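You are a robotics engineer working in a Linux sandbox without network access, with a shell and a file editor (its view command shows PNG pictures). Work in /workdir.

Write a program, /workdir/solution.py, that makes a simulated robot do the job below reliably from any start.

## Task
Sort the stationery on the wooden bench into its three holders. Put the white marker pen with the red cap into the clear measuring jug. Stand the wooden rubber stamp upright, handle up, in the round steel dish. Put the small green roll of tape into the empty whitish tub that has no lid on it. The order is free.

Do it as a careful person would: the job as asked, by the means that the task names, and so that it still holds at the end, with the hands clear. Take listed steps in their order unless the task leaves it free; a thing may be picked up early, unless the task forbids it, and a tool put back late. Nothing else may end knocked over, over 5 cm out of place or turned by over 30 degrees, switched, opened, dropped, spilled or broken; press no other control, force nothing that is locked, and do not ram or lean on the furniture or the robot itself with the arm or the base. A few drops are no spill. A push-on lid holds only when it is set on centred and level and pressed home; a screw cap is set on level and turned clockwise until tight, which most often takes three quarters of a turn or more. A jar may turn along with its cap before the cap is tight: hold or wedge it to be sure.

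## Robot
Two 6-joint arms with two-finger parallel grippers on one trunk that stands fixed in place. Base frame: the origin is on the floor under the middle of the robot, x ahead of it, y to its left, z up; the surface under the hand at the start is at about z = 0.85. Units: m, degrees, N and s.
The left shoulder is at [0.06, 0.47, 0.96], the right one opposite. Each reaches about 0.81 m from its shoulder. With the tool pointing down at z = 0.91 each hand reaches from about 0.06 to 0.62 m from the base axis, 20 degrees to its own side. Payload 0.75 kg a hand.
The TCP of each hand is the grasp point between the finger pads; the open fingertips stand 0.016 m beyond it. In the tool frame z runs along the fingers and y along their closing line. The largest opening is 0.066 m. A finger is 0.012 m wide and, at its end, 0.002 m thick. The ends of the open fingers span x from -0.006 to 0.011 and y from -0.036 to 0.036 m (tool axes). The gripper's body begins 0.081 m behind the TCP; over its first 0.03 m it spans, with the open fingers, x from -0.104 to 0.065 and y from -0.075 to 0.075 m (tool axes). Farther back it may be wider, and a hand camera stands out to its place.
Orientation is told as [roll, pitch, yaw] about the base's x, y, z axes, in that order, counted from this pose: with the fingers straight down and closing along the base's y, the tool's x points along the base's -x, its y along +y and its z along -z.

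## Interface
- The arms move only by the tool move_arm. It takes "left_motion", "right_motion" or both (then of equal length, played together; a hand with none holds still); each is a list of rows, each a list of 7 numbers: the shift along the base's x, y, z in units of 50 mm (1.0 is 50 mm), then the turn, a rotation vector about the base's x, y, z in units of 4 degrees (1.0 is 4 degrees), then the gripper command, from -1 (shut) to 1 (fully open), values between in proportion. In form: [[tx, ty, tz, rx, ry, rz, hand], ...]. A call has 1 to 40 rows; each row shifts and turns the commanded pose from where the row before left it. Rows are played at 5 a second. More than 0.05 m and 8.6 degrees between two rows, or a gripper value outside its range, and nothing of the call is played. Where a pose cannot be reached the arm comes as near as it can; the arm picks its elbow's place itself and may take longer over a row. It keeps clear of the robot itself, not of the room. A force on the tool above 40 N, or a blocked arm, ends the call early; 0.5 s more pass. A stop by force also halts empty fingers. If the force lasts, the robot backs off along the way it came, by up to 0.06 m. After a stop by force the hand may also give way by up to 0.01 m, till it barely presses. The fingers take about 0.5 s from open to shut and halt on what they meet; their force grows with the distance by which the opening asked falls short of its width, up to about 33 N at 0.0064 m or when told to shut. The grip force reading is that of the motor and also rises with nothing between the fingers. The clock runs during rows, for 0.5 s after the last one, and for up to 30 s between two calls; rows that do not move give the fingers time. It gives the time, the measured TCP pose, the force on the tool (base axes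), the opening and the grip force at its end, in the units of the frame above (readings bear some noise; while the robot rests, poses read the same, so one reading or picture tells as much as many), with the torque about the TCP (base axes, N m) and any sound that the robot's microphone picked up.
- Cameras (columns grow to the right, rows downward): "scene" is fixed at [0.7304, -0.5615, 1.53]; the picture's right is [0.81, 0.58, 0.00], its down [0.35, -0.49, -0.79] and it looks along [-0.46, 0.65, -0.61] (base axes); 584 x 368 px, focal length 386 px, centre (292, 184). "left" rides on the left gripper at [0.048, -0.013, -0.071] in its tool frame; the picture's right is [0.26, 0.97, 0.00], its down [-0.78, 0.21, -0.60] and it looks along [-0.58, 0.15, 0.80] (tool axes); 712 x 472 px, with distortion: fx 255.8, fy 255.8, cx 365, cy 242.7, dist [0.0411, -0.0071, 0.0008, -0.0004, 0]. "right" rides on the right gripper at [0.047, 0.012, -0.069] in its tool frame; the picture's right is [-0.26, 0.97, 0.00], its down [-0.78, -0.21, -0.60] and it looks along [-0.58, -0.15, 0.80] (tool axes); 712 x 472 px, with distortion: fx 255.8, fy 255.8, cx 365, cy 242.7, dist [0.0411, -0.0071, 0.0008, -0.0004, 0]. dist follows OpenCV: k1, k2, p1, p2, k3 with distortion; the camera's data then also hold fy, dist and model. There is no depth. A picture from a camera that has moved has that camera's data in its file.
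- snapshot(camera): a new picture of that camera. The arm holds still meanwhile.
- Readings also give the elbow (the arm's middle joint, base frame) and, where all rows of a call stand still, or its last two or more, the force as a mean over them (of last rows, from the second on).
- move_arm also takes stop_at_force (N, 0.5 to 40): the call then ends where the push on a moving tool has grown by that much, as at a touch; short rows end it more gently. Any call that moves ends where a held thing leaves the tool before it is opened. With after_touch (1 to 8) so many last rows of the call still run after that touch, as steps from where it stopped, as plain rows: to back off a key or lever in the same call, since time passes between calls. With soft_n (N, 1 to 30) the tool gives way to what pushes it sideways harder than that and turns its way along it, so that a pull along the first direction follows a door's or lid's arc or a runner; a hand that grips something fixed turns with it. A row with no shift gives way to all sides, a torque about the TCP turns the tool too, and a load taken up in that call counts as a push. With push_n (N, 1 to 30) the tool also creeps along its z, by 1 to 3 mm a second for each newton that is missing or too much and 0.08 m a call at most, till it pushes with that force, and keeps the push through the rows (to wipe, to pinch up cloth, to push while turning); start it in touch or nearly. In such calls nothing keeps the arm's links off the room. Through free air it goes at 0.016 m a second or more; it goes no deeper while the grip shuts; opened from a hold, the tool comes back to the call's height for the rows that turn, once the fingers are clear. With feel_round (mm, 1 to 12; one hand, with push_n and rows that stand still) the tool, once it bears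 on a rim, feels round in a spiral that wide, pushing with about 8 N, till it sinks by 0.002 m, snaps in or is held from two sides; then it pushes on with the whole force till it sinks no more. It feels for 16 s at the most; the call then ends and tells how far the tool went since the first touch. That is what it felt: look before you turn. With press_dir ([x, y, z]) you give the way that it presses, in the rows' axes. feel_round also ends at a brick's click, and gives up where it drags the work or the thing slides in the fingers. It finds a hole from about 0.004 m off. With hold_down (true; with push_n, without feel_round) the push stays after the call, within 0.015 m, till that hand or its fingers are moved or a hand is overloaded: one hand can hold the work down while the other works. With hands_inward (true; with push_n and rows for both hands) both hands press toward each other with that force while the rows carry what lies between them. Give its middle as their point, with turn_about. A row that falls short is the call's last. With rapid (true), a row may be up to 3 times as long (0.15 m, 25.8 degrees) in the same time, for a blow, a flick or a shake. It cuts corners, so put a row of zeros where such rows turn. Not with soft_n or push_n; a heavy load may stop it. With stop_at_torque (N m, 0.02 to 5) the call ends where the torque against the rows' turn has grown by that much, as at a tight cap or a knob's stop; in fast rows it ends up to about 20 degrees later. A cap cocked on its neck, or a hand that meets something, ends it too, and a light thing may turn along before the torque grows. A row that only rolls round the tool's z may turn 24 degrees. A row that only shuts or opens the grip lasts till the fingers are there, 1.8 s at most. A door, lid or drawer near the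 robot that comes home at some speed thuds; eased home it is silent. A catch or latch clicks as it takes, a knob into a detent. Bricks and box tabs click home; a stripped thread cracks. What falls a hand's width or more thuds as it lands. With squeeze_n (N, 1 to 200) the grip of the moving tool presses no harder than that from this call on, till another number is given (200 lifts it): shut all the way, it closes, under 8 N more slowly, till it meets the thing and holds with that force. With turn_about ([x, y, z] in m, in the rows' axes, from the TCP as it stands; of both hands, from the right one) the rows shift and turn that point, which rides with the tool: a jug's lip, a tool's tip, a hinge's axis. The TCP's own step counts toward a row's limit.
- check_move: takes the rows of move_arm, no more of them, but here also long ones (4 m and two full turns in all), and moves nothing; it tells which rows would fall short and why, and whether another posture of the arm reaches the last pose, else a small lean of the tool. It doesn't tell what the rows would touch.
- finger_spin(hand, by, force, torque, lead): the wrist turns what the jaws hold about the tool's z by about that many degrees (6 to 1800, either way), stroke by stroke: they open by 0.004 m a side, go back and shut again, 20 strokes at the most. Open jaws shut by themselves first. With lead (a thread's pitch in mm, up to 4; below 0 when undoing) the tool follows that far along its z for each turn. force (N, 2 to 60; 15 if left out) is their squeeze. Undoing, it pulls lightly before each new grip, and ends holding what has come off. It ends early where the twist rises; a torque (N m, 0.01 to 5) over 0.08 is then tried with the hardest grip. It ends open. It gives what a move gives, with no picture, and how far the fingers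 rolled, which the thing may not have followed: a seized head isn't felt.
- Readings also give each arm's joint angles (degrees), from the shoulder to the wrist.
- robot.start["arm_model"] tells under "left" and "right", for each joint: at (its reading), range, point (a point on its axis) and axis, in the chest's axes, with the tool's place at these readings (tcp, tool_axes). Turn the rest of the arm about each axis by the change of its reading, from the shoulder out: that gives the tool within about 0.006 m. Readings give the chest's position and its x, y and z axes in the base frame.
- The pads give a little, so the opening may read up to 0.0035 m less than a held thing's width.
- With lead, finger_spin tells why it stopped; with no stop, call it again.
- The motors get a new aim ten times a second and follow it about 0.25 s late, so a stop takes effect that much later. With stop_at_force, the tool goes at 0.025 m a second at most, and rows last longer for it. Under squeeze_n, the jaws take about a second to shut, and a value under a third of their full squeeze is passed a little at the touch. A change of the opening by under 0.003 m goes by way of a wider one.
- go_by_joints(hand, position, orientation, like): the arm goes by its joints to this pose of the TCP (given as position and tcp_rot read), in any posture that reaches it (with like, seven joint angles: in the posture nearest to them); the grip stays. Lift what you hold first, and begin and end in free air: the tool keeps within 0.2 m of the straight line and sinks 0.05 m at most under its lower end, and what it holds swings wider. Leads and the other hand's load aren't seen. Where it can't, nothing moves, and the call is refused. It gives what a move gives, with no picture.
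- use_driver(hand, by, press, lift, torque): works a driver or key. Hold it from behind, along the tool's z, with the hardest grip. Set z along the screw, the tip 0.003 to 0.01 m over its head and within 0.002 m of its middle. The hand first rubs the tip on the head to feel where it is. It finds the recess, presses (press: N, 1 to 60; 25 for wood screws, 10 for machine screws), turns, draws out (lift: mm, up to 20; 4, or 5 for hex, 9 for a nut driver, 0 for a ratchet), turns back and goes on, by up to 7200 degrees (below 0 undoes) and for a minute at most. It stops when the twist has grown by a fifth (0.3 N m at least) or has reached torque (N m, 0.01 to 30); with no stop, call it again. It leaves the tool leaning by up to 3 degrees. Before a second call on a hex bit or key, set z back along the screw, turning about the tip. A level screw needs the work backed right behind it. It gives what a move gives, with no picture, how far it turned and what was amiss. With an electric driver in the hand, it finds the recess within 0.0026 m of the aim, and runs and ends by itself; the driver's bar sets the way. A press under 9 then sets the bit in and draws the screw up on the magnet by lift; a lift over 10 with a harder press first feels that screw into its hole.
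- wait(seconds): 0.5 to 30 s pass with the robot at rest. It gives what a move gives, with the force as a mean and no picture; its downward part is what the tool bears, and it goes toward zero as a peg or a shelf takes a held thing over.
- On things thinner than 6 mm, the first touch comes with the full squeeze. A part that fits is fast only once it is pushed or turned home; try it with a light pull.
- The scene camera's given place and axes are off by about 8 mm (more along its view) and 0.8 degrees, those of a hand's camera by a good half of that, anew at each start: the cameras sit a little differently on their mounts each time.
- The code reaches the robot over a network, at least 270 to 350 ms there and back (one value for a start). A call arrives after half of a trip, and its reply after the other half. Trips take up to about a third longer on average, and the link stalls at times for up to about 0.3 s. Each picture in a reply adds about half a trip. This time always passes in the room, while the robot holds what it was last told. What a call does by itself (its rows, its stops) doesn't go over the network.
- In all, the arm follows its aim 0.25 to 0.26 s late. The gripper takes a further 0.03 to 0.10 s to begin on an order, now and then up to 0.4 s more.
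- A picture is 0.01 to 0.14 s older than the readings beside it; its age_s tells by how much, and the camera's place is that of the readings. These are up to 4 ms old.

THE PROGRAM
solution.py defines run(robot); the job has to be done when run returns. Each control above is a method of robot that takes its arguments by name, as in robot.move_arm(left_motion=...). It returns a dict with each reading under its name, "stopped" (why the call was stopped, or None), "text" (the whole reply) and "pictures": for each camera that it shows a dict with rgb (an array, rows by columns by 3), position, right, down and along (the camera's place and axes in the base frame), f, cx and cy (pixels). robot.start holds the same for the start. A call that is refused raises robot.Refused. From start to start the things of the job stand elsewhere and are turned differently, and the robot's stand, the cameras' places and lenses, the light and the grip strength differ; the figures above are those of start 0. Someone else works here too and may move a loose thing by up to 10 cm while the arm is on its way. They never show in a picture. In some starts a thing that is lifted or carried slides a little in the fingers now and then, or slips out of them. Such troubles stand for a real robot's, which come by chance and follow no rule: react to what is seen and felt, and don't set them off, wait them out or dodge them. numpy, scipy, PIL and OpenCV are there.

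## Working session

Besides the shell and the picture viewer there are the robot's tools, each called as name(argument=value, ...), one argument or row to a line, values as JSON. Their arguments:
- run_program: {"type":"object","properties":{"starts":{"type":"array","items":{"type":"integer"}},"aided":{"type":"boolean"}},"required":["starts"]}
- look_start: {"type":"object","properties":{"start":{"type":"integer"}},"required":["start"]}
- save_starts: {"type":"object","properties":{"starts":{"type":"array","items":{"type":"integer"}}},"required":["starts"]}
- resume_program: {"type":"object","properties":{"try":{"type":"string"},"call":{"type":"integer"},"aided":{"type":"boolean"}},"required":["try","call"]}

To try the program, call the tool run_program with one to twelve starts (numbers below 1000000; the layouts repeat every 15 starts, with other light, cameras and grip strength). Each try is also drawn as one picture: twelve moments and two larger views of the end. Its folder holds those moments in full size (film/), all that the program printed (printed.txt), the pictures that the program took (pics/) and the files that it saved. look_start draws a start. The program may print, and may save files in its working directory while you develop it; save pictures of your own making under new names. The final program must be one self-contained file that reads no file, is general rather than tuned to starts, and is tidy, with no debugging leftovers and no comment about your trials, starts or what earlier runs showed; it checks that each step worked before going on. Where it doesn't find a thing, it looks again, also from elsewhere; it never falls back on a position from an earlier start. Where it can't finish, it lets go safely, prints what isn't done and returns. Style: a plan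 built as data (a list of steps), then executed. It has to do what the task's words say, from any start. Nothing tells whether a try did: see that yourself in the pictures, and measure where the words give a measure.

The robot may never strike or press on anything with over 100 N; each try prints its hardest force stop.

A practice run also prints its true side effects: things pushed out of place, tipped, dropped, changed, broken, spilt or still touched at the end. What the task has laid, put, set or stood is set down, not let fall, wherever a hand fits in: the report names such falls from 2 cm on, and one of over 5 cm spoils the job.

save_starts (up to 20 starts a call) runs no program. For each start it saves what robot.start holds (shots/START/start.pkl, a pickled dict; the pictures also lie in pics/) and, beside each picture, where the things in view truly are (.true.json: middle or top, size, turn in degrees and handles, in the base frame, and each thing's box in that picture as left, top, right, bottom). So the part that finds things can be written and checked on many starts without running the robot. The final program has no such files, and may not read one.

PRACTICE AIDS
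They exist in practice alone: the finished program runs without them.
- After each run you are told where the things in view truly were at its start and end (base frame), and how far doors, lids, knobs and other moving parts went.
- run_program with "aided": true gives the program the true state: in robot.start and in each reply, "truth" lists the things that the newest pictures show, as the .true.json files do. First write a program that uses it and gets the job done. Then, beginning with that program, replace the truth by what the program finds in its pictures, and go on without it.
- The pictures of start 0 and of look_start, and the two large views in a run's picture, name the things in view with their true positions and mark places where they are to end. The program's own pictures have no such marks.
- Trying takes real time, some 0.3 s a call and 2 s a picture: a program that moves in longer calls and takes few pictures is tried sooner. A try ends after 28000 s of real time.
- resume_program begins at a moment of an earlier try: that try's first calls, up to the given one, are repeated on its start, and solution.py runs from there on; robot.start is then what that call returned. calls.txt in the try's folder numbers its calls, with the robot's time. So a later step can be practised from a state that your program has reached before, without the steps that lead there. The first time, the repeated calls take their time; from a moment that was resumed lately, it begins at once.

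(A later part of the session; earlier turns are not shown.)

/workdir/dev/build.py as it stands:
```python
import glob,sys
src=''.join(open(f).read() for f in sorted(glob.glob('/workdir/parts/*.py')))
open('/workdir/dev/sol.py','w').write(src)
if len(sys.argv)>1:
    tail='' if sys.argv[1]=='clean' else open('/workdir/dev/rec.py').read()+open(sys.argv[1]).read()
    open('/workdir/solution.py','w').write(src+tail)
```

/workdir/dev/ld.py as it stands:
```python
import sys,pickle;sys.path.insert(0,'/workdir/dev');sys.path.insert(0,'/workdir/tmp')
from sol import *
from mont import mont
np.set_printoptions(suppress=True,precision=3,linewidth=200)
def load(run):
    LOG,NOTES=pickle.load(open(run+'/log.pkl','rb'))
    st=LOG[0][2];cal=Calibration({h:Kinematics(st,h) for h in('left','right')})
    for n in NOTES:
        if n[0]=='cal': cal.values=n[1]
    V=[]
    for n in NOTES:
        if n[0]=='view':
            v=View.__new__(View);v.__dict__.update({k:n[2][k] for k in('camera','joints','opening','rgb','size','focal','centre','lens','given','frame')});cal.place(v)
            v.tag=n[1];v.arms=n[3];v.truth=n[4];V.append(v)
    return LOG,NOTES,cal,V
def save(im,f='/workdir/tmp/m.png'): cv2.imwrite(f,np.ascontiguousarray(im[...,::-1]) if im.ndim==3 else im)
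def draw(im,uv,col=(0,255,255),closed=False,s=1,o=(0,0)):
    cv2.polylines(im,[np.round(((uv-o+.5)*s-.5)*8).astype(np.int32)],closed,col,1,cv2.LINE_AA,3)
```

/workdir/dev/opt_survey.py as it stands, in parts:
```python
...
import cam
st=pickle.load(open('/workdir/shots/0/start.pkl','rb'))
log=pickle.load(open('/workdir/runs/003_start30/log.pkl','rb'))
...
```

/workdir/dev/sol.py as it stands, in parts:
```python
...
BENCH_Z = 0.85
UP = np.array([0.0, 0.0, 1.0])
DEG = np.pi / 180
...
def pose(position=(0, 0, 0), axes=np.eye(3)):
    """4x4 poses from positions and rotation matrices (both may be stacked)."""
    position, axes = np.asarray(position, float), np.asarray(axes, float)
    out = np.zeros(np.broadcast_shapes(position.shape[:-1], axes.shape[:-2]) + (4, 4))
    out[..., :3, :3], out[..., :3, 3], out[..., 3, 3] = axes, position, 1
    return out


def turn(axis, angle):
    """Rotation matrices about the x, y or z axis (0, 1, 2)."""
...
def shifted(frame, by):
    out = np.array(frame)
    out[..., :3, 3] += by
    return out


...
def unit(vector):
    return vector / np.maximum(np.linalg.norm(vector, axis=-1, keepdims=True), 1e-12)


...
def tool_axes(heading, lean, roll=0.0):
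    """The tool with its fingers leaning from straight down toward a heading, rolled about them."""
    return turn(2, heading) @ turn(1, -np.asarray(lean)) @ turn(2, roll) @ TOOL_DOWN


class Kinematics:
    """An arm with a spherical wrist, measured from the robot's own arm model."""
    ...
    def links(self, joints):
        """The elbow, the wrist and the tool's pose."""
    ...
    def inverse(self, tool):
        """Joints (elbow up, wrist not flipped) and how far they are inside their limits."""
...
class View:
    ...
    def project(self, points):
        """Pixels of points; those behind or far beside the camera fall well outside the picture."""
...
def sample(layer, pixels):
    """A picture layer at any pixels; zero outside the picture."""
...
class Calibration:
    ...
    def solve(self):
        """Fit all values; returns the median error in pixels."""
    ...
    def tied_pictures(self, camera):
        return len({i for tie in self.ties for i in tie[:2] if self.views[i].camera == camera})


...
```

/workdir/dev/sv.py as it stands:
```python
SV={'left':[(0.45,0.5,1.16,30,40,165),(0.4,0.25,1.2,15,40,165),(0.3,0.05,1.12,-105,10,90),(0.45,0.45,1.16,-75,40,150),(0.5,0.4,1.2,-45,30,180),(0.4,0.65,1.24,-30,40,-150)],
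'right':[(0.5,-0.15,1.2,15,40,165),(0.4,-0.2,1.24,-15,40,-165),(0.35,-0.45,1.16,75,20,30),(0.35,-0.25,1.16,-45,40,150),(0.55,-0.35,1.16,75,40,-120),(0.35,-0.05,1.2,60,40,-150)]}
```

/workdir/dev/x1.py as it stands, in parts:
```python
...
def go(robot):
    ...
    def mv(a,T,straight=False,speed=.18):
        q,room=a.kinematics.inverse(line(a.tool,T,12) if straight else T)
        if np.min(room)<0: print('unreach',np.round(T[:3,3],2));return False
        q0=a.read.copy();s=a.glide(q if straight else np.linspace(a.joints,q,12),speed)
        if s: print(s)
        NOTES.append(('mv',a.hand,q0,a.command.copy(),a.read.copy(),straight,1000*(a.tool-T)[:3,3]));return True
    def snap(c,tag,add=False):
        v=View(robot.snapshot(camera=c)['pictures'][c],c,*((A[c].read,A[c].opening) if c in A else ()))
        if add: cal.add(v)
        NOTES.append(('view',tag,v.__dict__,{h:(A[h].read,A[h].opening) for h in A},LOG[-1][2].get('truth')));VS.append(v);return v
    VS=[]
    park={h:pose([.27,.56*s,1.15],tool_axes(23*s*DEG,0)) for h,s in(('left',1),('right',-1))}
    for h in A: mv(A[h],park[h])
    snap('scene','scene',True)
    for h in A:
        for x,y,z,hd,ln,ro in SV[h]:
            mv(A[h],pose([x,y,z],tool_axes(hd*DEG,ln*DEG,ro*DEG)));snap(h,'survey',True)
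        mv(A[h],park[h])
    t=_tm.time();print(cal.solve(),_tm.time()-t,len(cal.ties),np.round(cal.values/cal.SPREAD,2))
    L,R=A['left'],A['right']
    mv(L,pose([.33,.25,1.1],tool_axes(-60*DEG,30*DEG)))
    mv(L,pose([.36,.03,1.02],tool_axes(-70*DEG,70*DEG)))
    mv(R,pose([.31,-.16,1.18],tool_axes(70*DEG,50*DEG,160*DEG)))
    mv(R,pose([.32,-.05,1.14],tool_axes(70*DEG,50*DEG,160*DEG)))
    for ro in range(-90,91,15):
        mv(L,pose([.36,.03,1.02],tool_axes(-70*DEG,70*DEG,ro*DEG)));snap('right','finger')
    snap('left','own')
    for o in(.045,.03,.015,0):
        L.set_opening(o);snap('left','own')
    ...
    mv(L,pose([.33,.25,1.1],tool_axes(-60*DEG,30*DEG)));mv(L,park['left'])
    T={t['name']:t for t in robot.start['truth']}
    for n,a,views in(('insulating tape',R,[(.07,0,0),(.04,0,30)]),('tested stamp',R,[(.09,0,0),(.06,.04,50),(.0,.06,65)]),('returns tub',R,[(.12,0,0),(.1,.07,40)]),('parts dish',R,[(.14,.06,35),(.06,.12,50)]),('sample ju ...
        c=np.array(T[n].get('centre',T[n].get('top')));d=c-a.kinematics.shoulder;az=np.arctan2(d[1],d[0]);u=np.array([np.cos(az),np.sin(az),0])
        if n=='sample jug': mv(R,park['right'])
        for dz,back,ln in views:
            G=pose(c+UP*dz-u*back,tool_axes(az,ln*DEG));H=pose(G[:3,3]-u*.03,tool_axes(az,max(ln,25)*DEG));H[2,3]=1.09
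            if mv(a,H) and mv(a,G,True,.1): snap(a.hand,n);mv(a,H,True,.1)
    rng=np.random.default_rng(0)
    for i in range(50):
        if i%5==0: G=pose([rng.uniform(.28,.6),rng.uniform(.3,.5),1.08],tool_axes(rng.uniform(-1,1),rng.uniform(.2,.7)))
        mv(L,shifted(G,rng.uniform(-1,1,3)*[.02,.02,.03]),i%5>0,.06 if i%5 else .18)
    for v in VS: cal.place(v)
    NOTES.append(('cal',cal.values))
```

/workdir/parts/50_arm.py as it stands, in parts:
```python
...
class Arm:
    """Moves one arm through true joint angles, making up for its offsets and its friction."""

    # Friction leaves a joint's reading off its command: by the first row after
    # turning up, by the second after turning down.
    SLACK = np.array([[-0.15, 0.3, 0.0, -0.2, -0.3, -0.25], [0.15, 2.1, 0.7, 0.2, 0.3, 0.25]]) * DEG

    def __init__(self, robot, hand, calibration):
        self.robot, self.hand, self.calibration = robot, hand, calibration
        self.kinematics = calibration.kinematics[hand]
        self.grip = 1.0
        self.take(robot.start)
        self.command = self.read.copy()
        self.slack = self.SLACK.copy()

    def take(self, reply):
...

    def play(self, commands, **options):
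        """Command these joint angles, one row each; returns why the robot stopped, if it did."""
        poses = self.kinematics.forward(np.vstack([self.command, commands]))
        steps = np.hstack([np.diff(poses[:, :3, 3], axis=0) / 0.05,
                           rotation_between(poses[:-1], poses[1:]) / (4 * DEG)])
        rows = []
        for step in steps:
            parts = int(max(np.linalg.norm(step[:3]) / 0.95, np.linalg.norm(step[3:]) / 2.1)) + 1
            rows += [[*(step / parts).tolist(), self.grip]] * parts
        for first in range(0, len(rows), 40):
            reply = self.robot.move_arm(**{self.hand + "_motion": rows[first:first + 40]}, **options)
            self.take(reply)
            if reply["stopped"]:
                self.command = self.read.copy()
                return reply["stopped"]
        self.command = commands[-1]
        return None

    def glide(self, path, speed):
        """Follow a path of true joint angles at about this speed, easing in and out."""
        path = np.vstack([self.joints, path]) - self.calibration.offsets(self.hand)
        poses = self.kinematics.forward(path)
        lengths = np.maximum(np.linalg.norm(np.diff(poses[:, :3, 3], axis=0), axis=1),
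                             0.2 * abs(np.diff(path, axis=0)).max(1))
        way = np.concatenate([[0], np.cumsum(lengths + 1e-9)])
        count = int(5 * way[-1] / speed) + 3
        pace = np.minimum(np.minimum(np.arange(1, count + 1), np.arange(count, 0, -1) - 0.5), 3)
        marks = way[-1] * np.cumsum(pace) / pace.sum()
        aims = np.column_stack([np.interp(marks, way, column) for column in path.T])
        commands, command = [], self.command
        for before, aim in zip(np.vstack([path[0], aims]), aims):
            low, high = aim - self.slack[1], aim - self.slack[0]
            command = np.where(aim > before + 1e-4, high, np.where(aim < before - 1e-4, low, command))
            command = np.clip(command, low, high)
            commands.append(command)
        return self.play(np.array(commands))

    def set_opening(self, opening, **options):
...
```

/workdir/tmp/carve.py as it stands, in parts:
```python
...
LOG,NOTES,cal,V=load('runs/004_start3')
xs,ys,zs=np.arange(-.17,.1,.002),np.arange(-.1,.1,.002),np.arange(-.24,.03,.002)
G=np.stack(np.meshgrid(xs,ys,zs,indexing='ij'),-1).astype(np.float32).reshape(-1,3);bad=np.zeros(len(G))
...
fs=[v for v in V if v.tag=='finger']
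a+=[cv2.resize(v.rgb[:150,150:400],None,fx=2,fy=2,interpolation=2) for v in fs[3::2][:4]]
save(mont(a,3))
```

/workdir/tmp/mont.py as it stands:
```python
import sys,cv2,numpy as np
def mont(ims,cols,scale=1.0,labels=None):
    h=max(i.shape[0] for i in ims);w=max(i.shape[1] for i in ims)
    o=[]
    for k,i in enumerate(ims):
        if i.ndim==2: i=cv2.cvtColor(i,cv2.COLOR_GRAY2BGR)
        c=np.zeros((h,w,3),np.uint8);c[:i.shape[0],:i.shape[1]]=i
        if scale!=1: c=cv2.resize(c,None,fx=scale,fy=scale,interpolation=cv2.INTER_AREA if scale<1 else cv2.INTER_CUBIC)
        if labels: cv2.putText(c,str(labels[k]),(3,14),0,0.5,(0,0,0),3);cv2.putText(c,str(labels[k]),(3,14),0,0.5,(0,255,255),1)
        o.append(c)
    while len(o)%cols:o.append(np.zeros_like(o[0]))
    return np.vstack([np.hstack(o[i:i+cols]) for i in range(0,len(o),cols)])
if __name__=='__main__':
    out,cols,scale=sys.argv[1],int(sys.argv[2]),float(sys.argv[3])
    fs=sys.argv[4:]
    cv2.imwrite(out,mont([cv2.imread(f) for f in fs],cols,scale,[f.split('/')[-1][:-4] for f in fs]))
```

View /workdir/tmp/m.png

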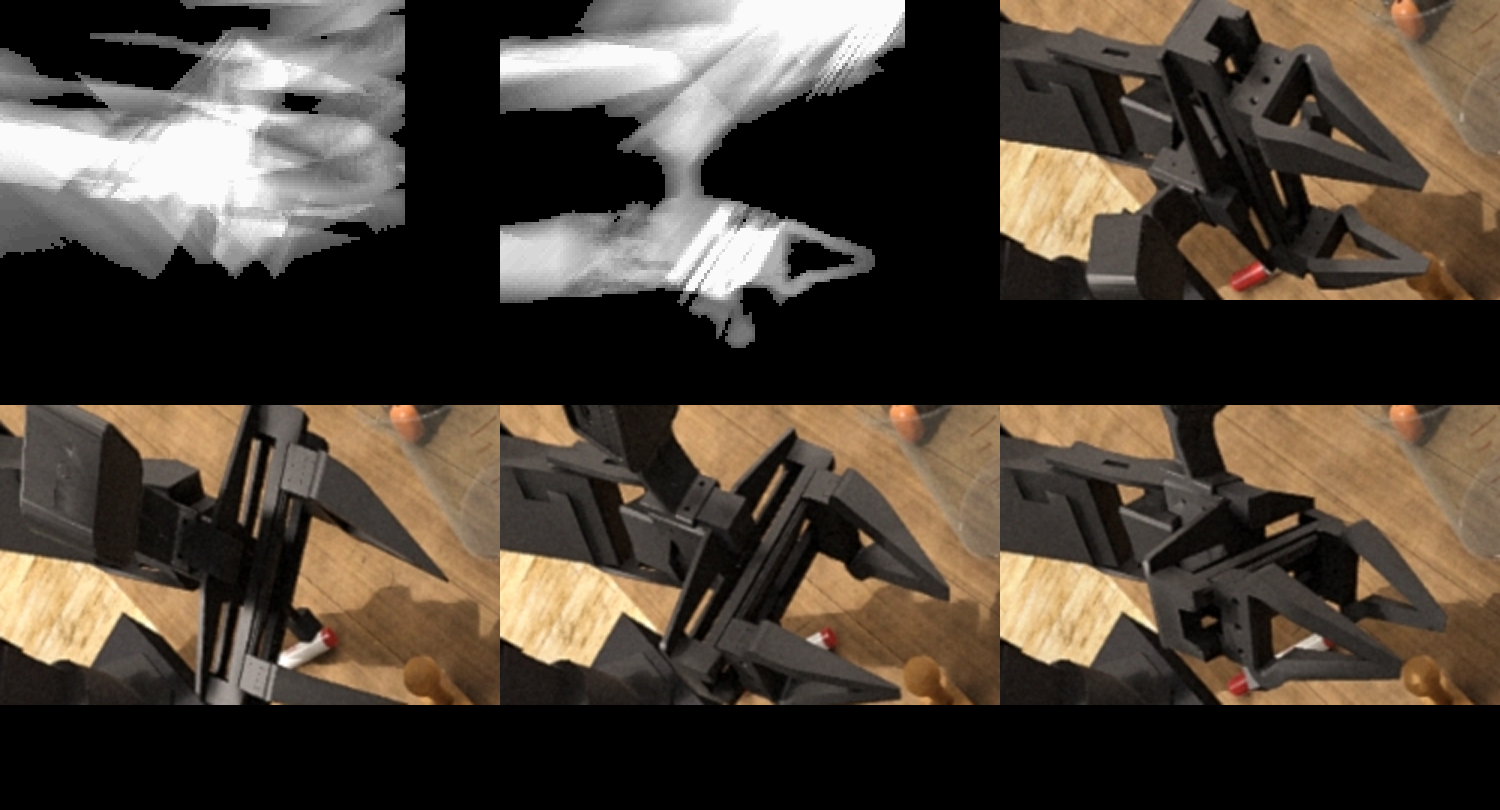

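```bash
cd /workdir; cat > tmp/slack.py <<'E'
import sys;sys.path.insert(0,'/workdir/dev')
from ld import *
LOG,NOTES,cal,V=load('runs/004_start3')
D=[]
for n in NOTES:
    if n[0]=='mv':
        _,h,q0,c,q,st,e=n;K=cal.kinematics[h];el,w,T=K.links(q)
        r=lambda p:np.hypot(*(p-K.shoulder)[:2])
        D.append((q-q0,q-c,r(el),r(w),r(T[:3,3]*.35+w*.65),st,e))
dq=np.array([d[0] for d in D])/DEG;er=np.array([d[1] for d in D])/DEG;R=np.array([d[2:5] for d in D]);st=np.array([d[5] for d in D]);E=np.array([d[6] for d in D])
print('straight err mm mean',E[st].mean(0),'std',E[st].std(0),'max',abs(E[st]).max(0));print('joint',E[~st].mean(0),E[~st].std(0),abs(E[~st]).max(0))
for j in range(6):
    for s in(1,-1):
        m=(dq[:,j]*s>.4)&st;print(j,s,m.sum(),'mean %.2f std %.2f'%(er[m,j].mean(),er[m,j].std()),np.polyfit(R[m,2],er[m,j],1) if j in(1,2) else '')
        if j in(1,2): print('    ',[(round(float(a),2),round(float(b),1),round(float(c),1)) for a,b,c in sorted(zip(R[m,2],dq[m,j],er[m,j]))][::2])
K=cal.kinematics
for x in(.45,.5):
  for ro in(-150,-90,0,90,150): print(x,ro,K['left'].inverse(pose([x,.15,1.13],tool_axes(0,90*DEG,ro*DEG)))[0]/DEG)
for ln in(45,55):
  for ro in(150,-150,165,-165): q,r=K['right'].inverse(pose([.43,.02,1.25],tool_axes(90*DEG,ln*DEG,ro*DEG)));print(ln,ro,q/DEG,r/DEG)
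E
python3 tmp/slack.py
```

```text
straight err mm mean [-3.066 -0.633  1.98 ] std [1.48  1.122 3.462] max [ 6.255  2.731 17.296]
joint [-2.5   -0.481  3.11 ] [1.563 1.105 2.855] [6.386 3.184 9.083]
0 1 17 mean 0.12 std 0.21 
0 -1 17 mean 0.44 std 0.22 
1 1 25 mean -0.80 std 0.27 [ 0.998 -1.205]
     [(0.18, 5.0, -1.3), (0.24, 19.2, -1.1), (0.31, 27.7, -0.8), (0.34, 9.6, -0.7), (0.35, 7.7, -0.7), (0.42, 0.4, -0.8), (0.43, 1.7, -0.7), (0.47, 5.1, -0.9), (0.48, 2.4, -1.0), (0.49, 3.4, -0.7), (0.49, 24.3, -0.4), (0.49, 1.5, -0.8), (0.57, 5.6, -0.8)]
1 -1 25 mean 1.00 std 0.89 [ 6.321 -1.346]
     [(0.16, -8.1, -0.1), (0.2, -26.9, 0.3), (0.22, -27.9, 0.7), (0.31, -4.0, 0.7), (0.32, -2.7, 0.8), (0.36, -5.5, 1.1), (0.39, -0.7, -0.4), (0.41, -23.9, 1.7), (0.45, -5.2, 1.7), (0.46, -12.9, 2.0), (0.47, -5.4, 1.5), (0.5, -6.6, 2.0), (0.54, -5.1, 1.8)]
2 1 27 mean 0.86 std 0.45 [1.982 0.088]
     [(0.16, 8.8, 0.2), (0.24, 26.0, 0.5), (0.31, 2.4, 0.9), (0.31, 7.2, 0.9), (0.33, 4.8, 0.6), (0.36, 6.1, 0.8), (0.4, 19.1, 0.9), (0.41, 0.4, 1.7), (0.44, 8.7, 0.9), (0.46, 12.2, 1.2), (0.47, 10.6, 1.3), (0.49, 8.9, 0.3), (0.5, 7.0, 1.1), (0.57, 7.3, 2.1)]
2 -1 26 mean 1.78 std 0.53 [3.733 0.304]
     [(0.18, -5.6, 1.4), (0.21, -25.3, 1.0), (0.3, -8.6, 1.2), (0.34, -5.1, 1.7), (0.35, -7.0, 1.6), (0.39, -2.8, 1.6), (0.43, -10.2, 2.2), (0.44, -4.5, 1.9), (0.46, -8.4, 1.5), (0.47, -4.7, 2.2), (0.49, -2.4, 2.2), (0.49, -0.5, 2.5), (0.5, -9.4, 2.3)]
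3 1 20 mean -0.01 std 0.60 
3 -1 17 mean -0.06 std 0.43 
4 1 27 mean -0.75 std 0.36 
4 -1 26 mean -0.28 std 0.46 
5 1 23 mean 0.21 std 0.51 
5 -1 23 mean 0.25 std 0.49 
0.45 -150 [  59.283    7.329  106.237 -103.363   62.082  -33.098]
0.45 -90 [  59.283    7.329  106.237 -103.363   62.082   26.902]
0.45 0 [  59.283    7.329  106.237 -103.363   62.082  116.902]
0.45 90 [  59.283    7.329  106.237 -103.363   62.082 -153.098]
0.45 150 [  59.283    7.329  106.237 -103.363   62.082  -93.098]
0.5 -150 [  53.117   12.149   99.512 -105.481   56.096  -33.593]
0.5 -90 [  53.117   12.149   99.512 -105.481   56.096   26.407]
0.5 0 [  53.117   12.149   99.512 -105.481   56.096  116.407]
0.5 90 [  53.117   12.149   99.512 -105.481   56.096 -153.593]
0.5 150 [  53.117   12.149   99.512 -105.481   56.096  -93.593]
45 150 [ 43.296  38.455  11.234  31.107  95.03  176.141] -20.0
45 -150 [ 43.296  38.455  11.234  31.107  95.03  116.141] -20.0
45 165 [ 43.296  38.455  11.234  31.107  95.03  161.141] -20.0
45 -165 [ 43.296  38.455  11.234  31.107  95.03  131.141] -20.0
55 150 [ 41.403  39.406  11.234  37.978  86.841 174.491] -20.0
55 -150 [ 41.403  39.406  11.234  37.978  86.841 114.491] -20.0
55 165 [ 41.403  39.406  11.234  37.978  86.841 159.491] -20.0
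55 -165 [ 41.403  39.406  11.234  37.978  86.841 129.491] -20.0
```

```bash
cd /workdir; python3 - <<'E'
s=open('parts/50_arm.py').read()
a=s.index("    # Friction leaves");b=s.index("    def __init__")
s=s[:a]+s[b:]
s=s.replace("        self.slack = self.SLACK.copy()\n","")
s=s.replace('''    def play(self''','''    def slack(self, joints):
        """How far friction leaves each reading above its command: after turning up, and after turning down."""
        reach = np.hypot(*(self.kinematics.links(joints)[1] - self.kinematics.shoulder)[:2])
        return (np.array([-0.15, 0.3, 0.0, -0.2, -0.25, -0.2]) * DEG,
                np.array([0.15, 0.5 + 4.4 * reach, 0.3 + 1.3 * reach, 0.2, 0.25, 0.2]) * DEG)

    def play(self''')
s=s.replace('''            low, high = aim - self.slack[1], aim - self.slack[0]
''','''            high, low = aim - np.array(self.slack(aim))
''')
s=s.replace('''        return self.play(np.array(commands))
''','''        stopped = self.play(np.array(commands))
        high, low = self.read - np.array(self.slack(self.read))
        last = aims[-1] - np.vstack([path[0], aims])[-4]
        went = self.read - path[0]
        self.command = np.where((last > 1e-3) & (went > 0.003), high,
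                                np.where((last < -1e-3) & (went < -0.003), low, np.clip(self.command, low, high)))
        return stopped
''')
open('parts/50_arm.py','w').write(s)
s=open('dev/x1.py').read()
a=s.index("    mv(L,pose([.33,.25,1.1]");b=s.index("    rng=np.random")
s=s[:a]+'''    mv(L,pose([.45,.3,1.12],tool_axes(0,60*DEG)))
    mv(L,pose([.45,.13,1.12],tool_axes(0,90*DEG,-150*DEG)))
    mv(R,pose([.42,-.2,1.2],tool_axes(90*DEG,50*DEG,-165*DEG)))
    mv(R,pose([.41,-.05,1.2],tool_axes(90*DEG,55*DEG,-165*DEG)))
    for ro in list(range(-150,46,15))+list(range(90,210,30)):
        mv(L,pose([.45,.13,1.12],tool_axes(0,90*DEG,ro*DEG)));snap('right','finger')
    mv(R,pose([.42,-.2,1.2],tool_axes(90*DEG,50*DEG,-165*DEG)));mv(R,park['right'])
    mv(L,pose([.45,.3,1.12],tool_axes(0,60*DEG)));mv(L,park['left'])
'''+s[b:]
s=s.replace("i%5>0,.06 if i%5 else .18)","i%5>0,.06 if i%5 else .18)").replace("        mv(L,shifted(G,rng.uniform(-1,1,3)*[.02,.02,.03]),i%5>0,.06 if i%5 else .18)","        H=shifted(G,rng.uniform(-1,1,3)*[.02,.02,.03]);mv(L,H,i%5>0,.06 if i%5 else .18);mv(L,H,2,.06);mv(L,H,3,.06)").replace("range(50)","range(30)")
open('dev/x2.py','w').write(s)
E
python3 dev/build.py dev/x2.py
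```

```text
(no output)
```

run_program(
  starts=[4],
  aided=true,
)

```text
start 4: the program ran to its end; ended at 319 s after 161 calls; force stops 0; side effects: none; picture: runs/005_start4/film.png
truly, at the start (base frame, m): marker pen middle [0.308, 0.144, 0.859], turned 97.0 degrees; sample jug middle [0.579, 0.221, 0.922], turned 79.0 degrees; tested stamp middle [0.382, 0.133, 0.889], turned -67.0 degrees; parts dish top [0.572, -0.006, 0.864], turned -87.0 degrees; insulating tape middle [0.264, -0.177, 0.859], turned 102.0 degrees; returns tub middle [0.383, -0.214, 0.9], turned -90.0 degrees
truly, at the end (base frame, m): marker pen middle [0.308, 0.144, 0.859], turned 97.0 degrees; sample jug middle [0.579, 0.221, 0.922], turned 79.0 degrees; tested stamp middle [0.382, 0.133, 0.889], turned -67.0 degrees; parts dish top [0.572, -0.006, 0.864], turned -87.0 degrees; insulating tape middle [0.264, -0.177, 0.859], turned 102.0 degrees; returns tub middle [0.383, -0.214, 0.9], turned -90.0 degrees; cross screwdriver middle [0.62, 0.36, 0.865], turned 2.0 degrees; spanner middle [0.62, 0.41, 0.854], turned 0.0 degrees; parts scale tare button middle [0.564, 0.505, 0.869], slid to -0.0 (shut 0.0, open 0.002); parts scale middle [0.65, 0.56, 0.859], turned -90.0 degrees; spare feed rail middle [0.75, 0.18, 0.861], turned -90.0 degrees; stud scoop middle [0.835, 0.47, 0.871], turned -90.0 degrees; wire brush middle [0.835, 0.18, 0.87], turned -90.0 degrees; steel parts dish middle [0.572, -0.006, 0.871], turned -87.0 degrees; degreaser spray middle [0.94, 0.28, 0.985], turned -90.0 degrees
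truly, parts that move: parts scale tare button slides from 0 (shut) to 2 (open) mm: -0 at the start, -0 to -0 on the way, -0 at the end
0.12595821246000619 0.45641207695007324 56 [ 0.4   0.1  -0.14 -0.13 -0.95 -0.34 -1.04 -0.03  0.1  -0.19 -0.49  0.13
 -0.42  0.07 -0.12  0.17  0.84  1.41 -1.25 -0.78 -0.07 -0.44 -0.19  0.74
 -0.58  0.32  0.22 -0.53  0.05 -1.19]
unreach [0.59 0.33 1.11]
unreach [0.59 0.33 1.11]
unreach [0.59 0.33 1.11]
```

```bash
cd /workdir; sed -i "s/004_start3/005_start4/; s/v.rgb\[:150,150:400\]/v.rgb[20:220,200:480]/; s/fs\[3::2\]\[:4\]/fs[1::3][:4]/; s/np.arange(-.24,.03,.002)/np.arange(-.2,.03,.002)/" tmp/carve.py; python3 tmp/carve.py; python3 - <<'E'
import sys;sys.path.insert(0,'/workdir/dev')
from ld import *
LOG,NOTES,cal,V=load('runs/005_start4')
M=[n for n in NOTES if n[0]=='mv'][-87:]
for k in(0,1,2,3):
    E=np.array([n[6] for n in M if n[5]==k]);print(k,len(E),E.mean(0),E.std(0),abs(E).max(0))
E
```

```text
z 12  x -2 6  y 34 36 inner 34
z 8  x -4 6  y 36 38 inner 36
z 4  x -6 10  y -38 40 inner 36
z 0  x -6 10  y -40 42 inner 36
z -4  x -8 10  y -42 44 inner 36
z -8  x -10 12  y -44 46 inner 36
z -12  x -12 12  y -46 48 inner 36
z -16  x -12 14  y -48 48 inner 36
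z -20  x -14 14  y -50 50 inner 36
z -24  x -16 16  y -52 52 inner 36
z -28  x -18 16  y -54 52 inner 38
z -32  x -18 16  y -54 54 inner 38
z -36  x -20 18  y -56 56 inner 38
z -40  x -22 18  y -56 58 inner 38
z -44  x -24 24  y -58 58 inner 38
z -48  x -24 26  y -58 58 inner 40
z -52  x -26 26  y -58 58 inner 40
z -56  x -22 22  y -58 60 inner 40
z -60  x -20 20  y -58 58 inner 38
z -64  x -18 18  y -58 58 inner 38
z -68  x -18 18  y -58 58 inner 40
z -72  x -18 18  y -66 66 inner 36
z -76  x -16 16  y -74 74 inner 0
z -80  x -16 18  y -74 74 inner 0
z -84  x -18 18  y -74 76 inner 0
z -88  x -34 16  y -72 74 inner 6
z -104  x -36 20  y -52 14 inner 0
z -120  x -50 -40  y -6 4 inner 0
0 6 [0.37  0.114 0.914] [0.238 1.494 1.29 ] [0.761 2.594 3.194]
1 23 [ 0.111  0.131 -0.157] [0.531 1.071 1.015] [1.323 2.514 2.167]
2 29 [-0.11   0.043  0.011] [0.721 0.971 0.964] [1.396 1.979 2.652]
3 29 [-0.029 -0.477 -0.363] [0.665 0.933 1.278] [2.144 2.425 4.31 ]
```

View /workdir/tmp/m.png

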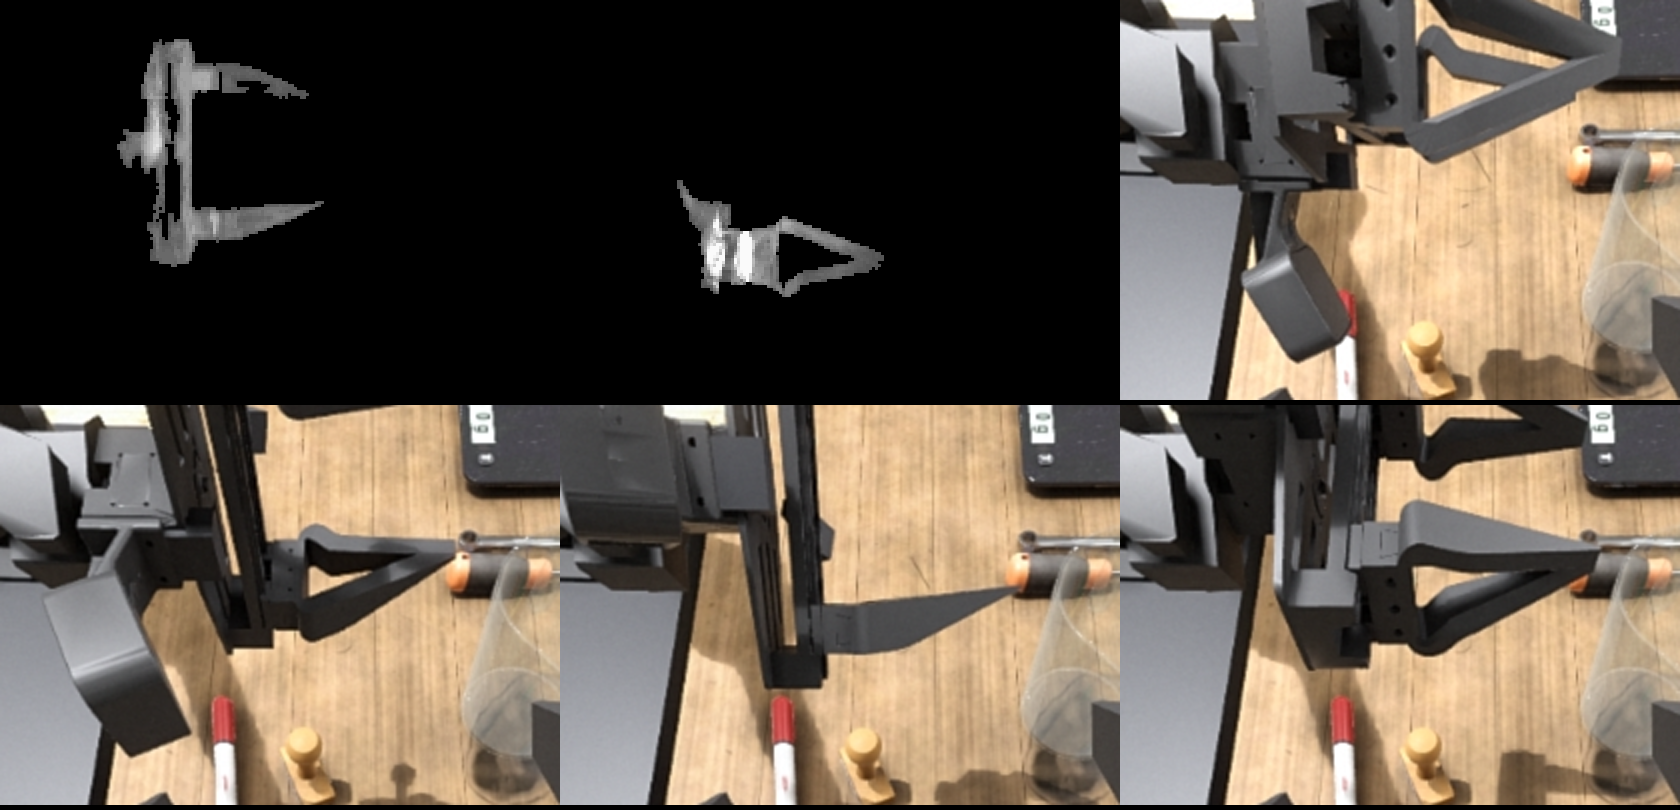

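```bash
cd /workdir; cat > tmp/shape.py <<'E'
import sys;sys.path.insert(0,'/workdir/dev')
from ld import *
LOG,NOTES,cal,V=load('runs/004_start3')
T={t['name']:t for t in LOG[0][2]['truth']}
def plane(v,c,u,w,half,h0,h1,n=400,step=.01):
    a,b=np.meshgrid(np.linspace(-half,half,n),np.linspace(h1,h0,n))
    im=sample(v.rgb,v.project(c+a[...,None]*u+b[...,None]*w)).copy()
    im=np.clip((im/255.)**.8*280,0,255).astype(np.uint8)
    for g in np.arange(-20,21)*step:
        x=int(round((g+half)/(2*half)*(n-1)));y=int(round((h1-g)/(h1-h0)*(n-1)))
        col=(255,0,255) if abs(g)<1e-6 else (0,255,255)
        if 0<=x<n: im[::6,x]=col
        if 0<=y<n: im[y,::6]=col
    return im
def side(v,c,half,h0,h1):
    d=c-v.eye;d[2]=0;d=unit(d);return plane(v,c,np.cross(d,UP),UP,half,h0,h1)
def top(v,c,z,half,yaw=0):
    R=turn(2,yaw*DEG);return plane(v,np.r_[c[:2],BENCH_Z+z],R[:,0],R[:,1],half,-half,half)
g=lambda n:np.r_[T[n].get('centre',T[n].get('top'))[:2],BENCH_Z]
by=lambda t:[v for v in V if v.tag==t]
S=by('survey');o=[]
o+=[side(by('tested stamp')[0],g('tested stamp'),.045,-.005,.085),top(by('tested stamp')[0],g('tested stamp'),.02,.045,84),top(by('insulating tape')[0],g('insulating tape'),.019,.04),top(by('marker pen')[0],g('marker pen'),.009,.075,147)]
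o+=[top(by('returns tub')[0],g('returns tub'),.1,.06),top(by('returns tub')[0],g('returns tub'),.003,.06),top(by('parts dish')[0],g('parts dish'),.042,.085),top(S[6],g('parts dish'),.003,.085)]
o+=[top(S[1],g('sample jug'),.145,.1,-15),top(S[1],g('sample jug'),.003,.1,-15),side(by('sample jug')[0],g('sample jug'),.09,-.01,.17),side(V[0],g('sample jug'),.1,-.03,.17)]
save(mont(o,4))
E
python3 tmp/shape.py
```

```text
(no output)
```

View /workdir/tmp/m.png

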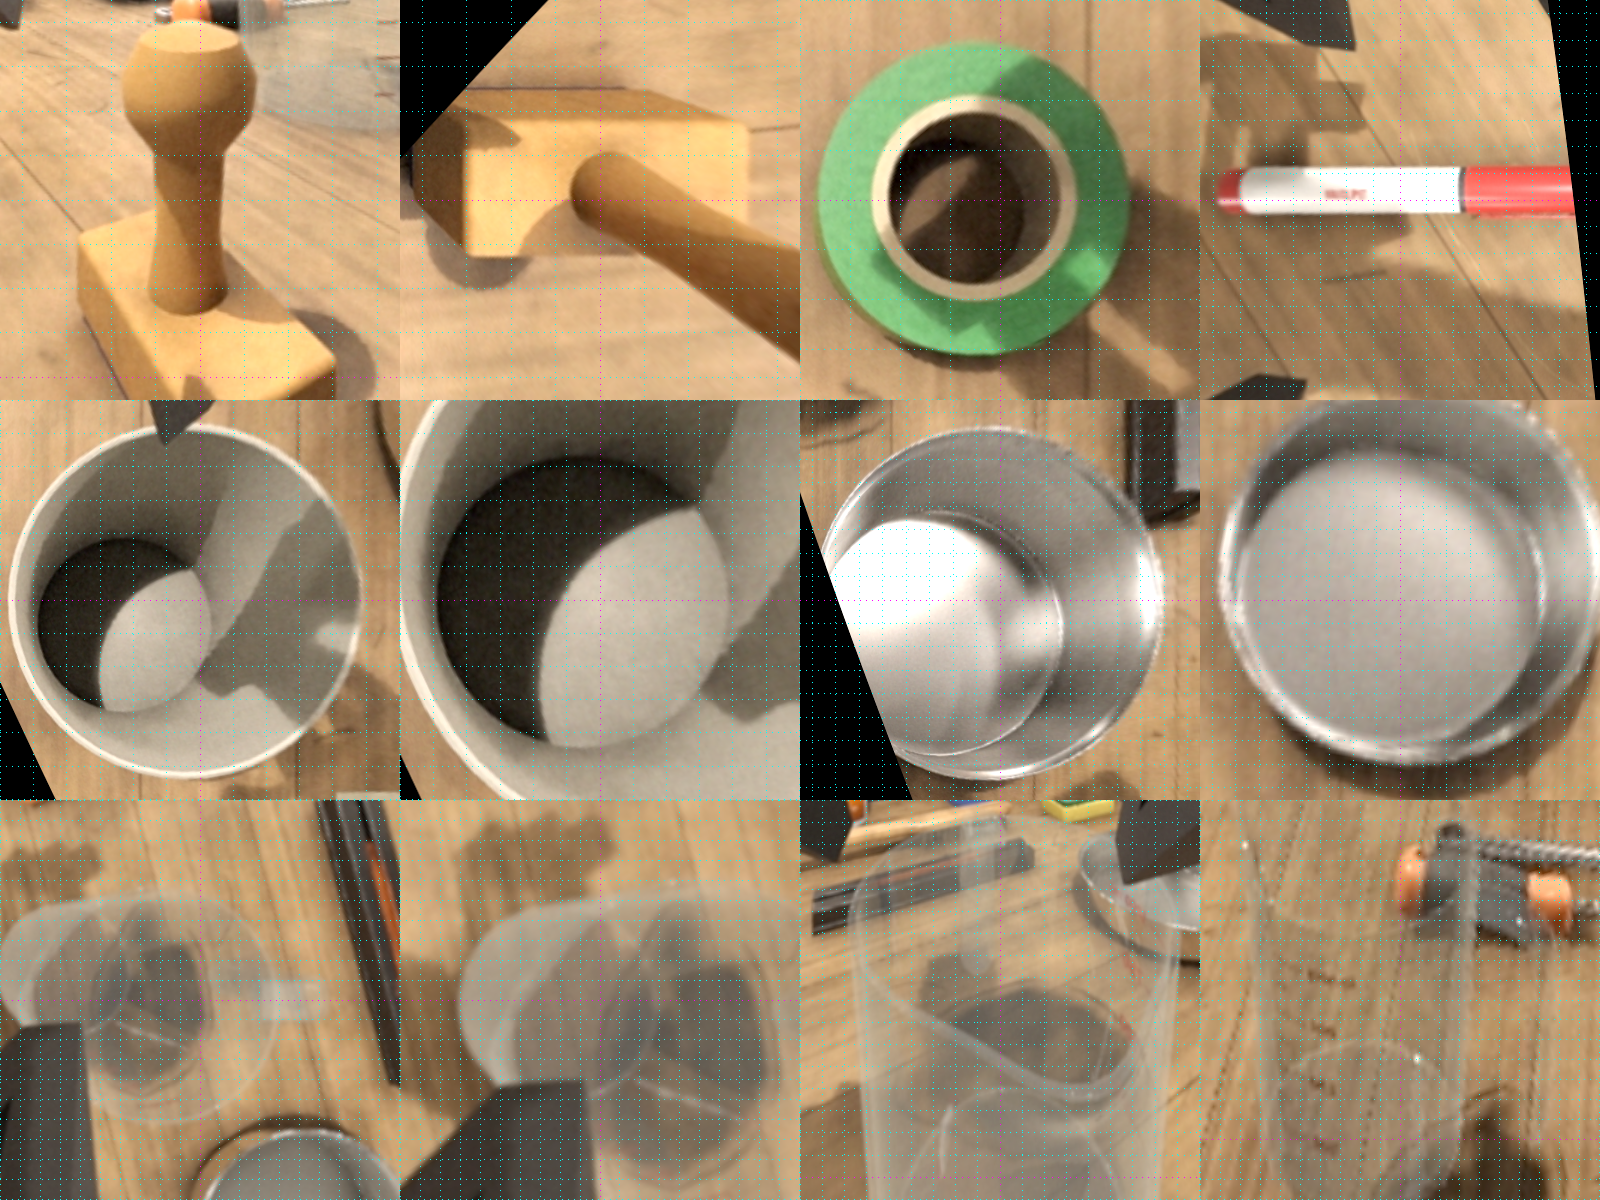

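```bash
cd /workdir; python3 - <<'E'
import sys;sys.path.insert(0,'/workdir/dev')
from ld import *
st=pickle.load(open('shots/0/start.pkl','rb'))
for h,s in(('left',1),('right',-1)):
    K=Kinematics(st,h)
    for ro in(165,180,-165):
        q,r=K.inverse(pose([.36,.48*s,1.22],tool_axes(-70*s*DEG,55*DEG,ro*DEG)));print(h,ro,q/DEG,r/DEG)
s=open('dev/x1.py').read()
a=s.index("    L,R=A[");b=s.index("    for v in VS")
s=s[:a]+"    for c in('scene','left','right'): snap(c,'watch')\n"+s[b:]
s=s.replace("pose([.27,.56*s,1.15],tool_axes(23*s*DEG,0))","pose([.36,.48*s,1.22],tool_axes(-70*s*DEG,55*DEG,180*DEG))").replace("t=_tm.time();print(cal.solve(),_tm.time()-t,len(cal.ties),np.round(cal.values/cal.SPREAD,2))","print(round(cal.solve(),2),len(cal.ties),[cal.tied_pictures(c) for c in cal.PART])")
open('dev/x3.py','w').write(s)
E
python3 dev/build.py dev/x3.py
```

```text
left 165 [-33.871 -10.873  87.602  57.166 108.833  78.283] 12.167288877187243
left 180 [-33.871 -10.873  87.602  57.166 108.833  93.283] 12.167288877187243
left -165 [-33.871 -10.873  87.602  57.166 108.833 108.283] 12.167288877187243
right 165 [-33.872 -10.882  87.607  57.167 108.836 108.286] 12.163843561215119
right 180 [-33.872 -10.882  87.607  57.167 108.836  93.286] 12.163843561215119
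right -165 [-33.872 -10.882  87.607  57.167 108.836  78.286] 12.163843561215119
```

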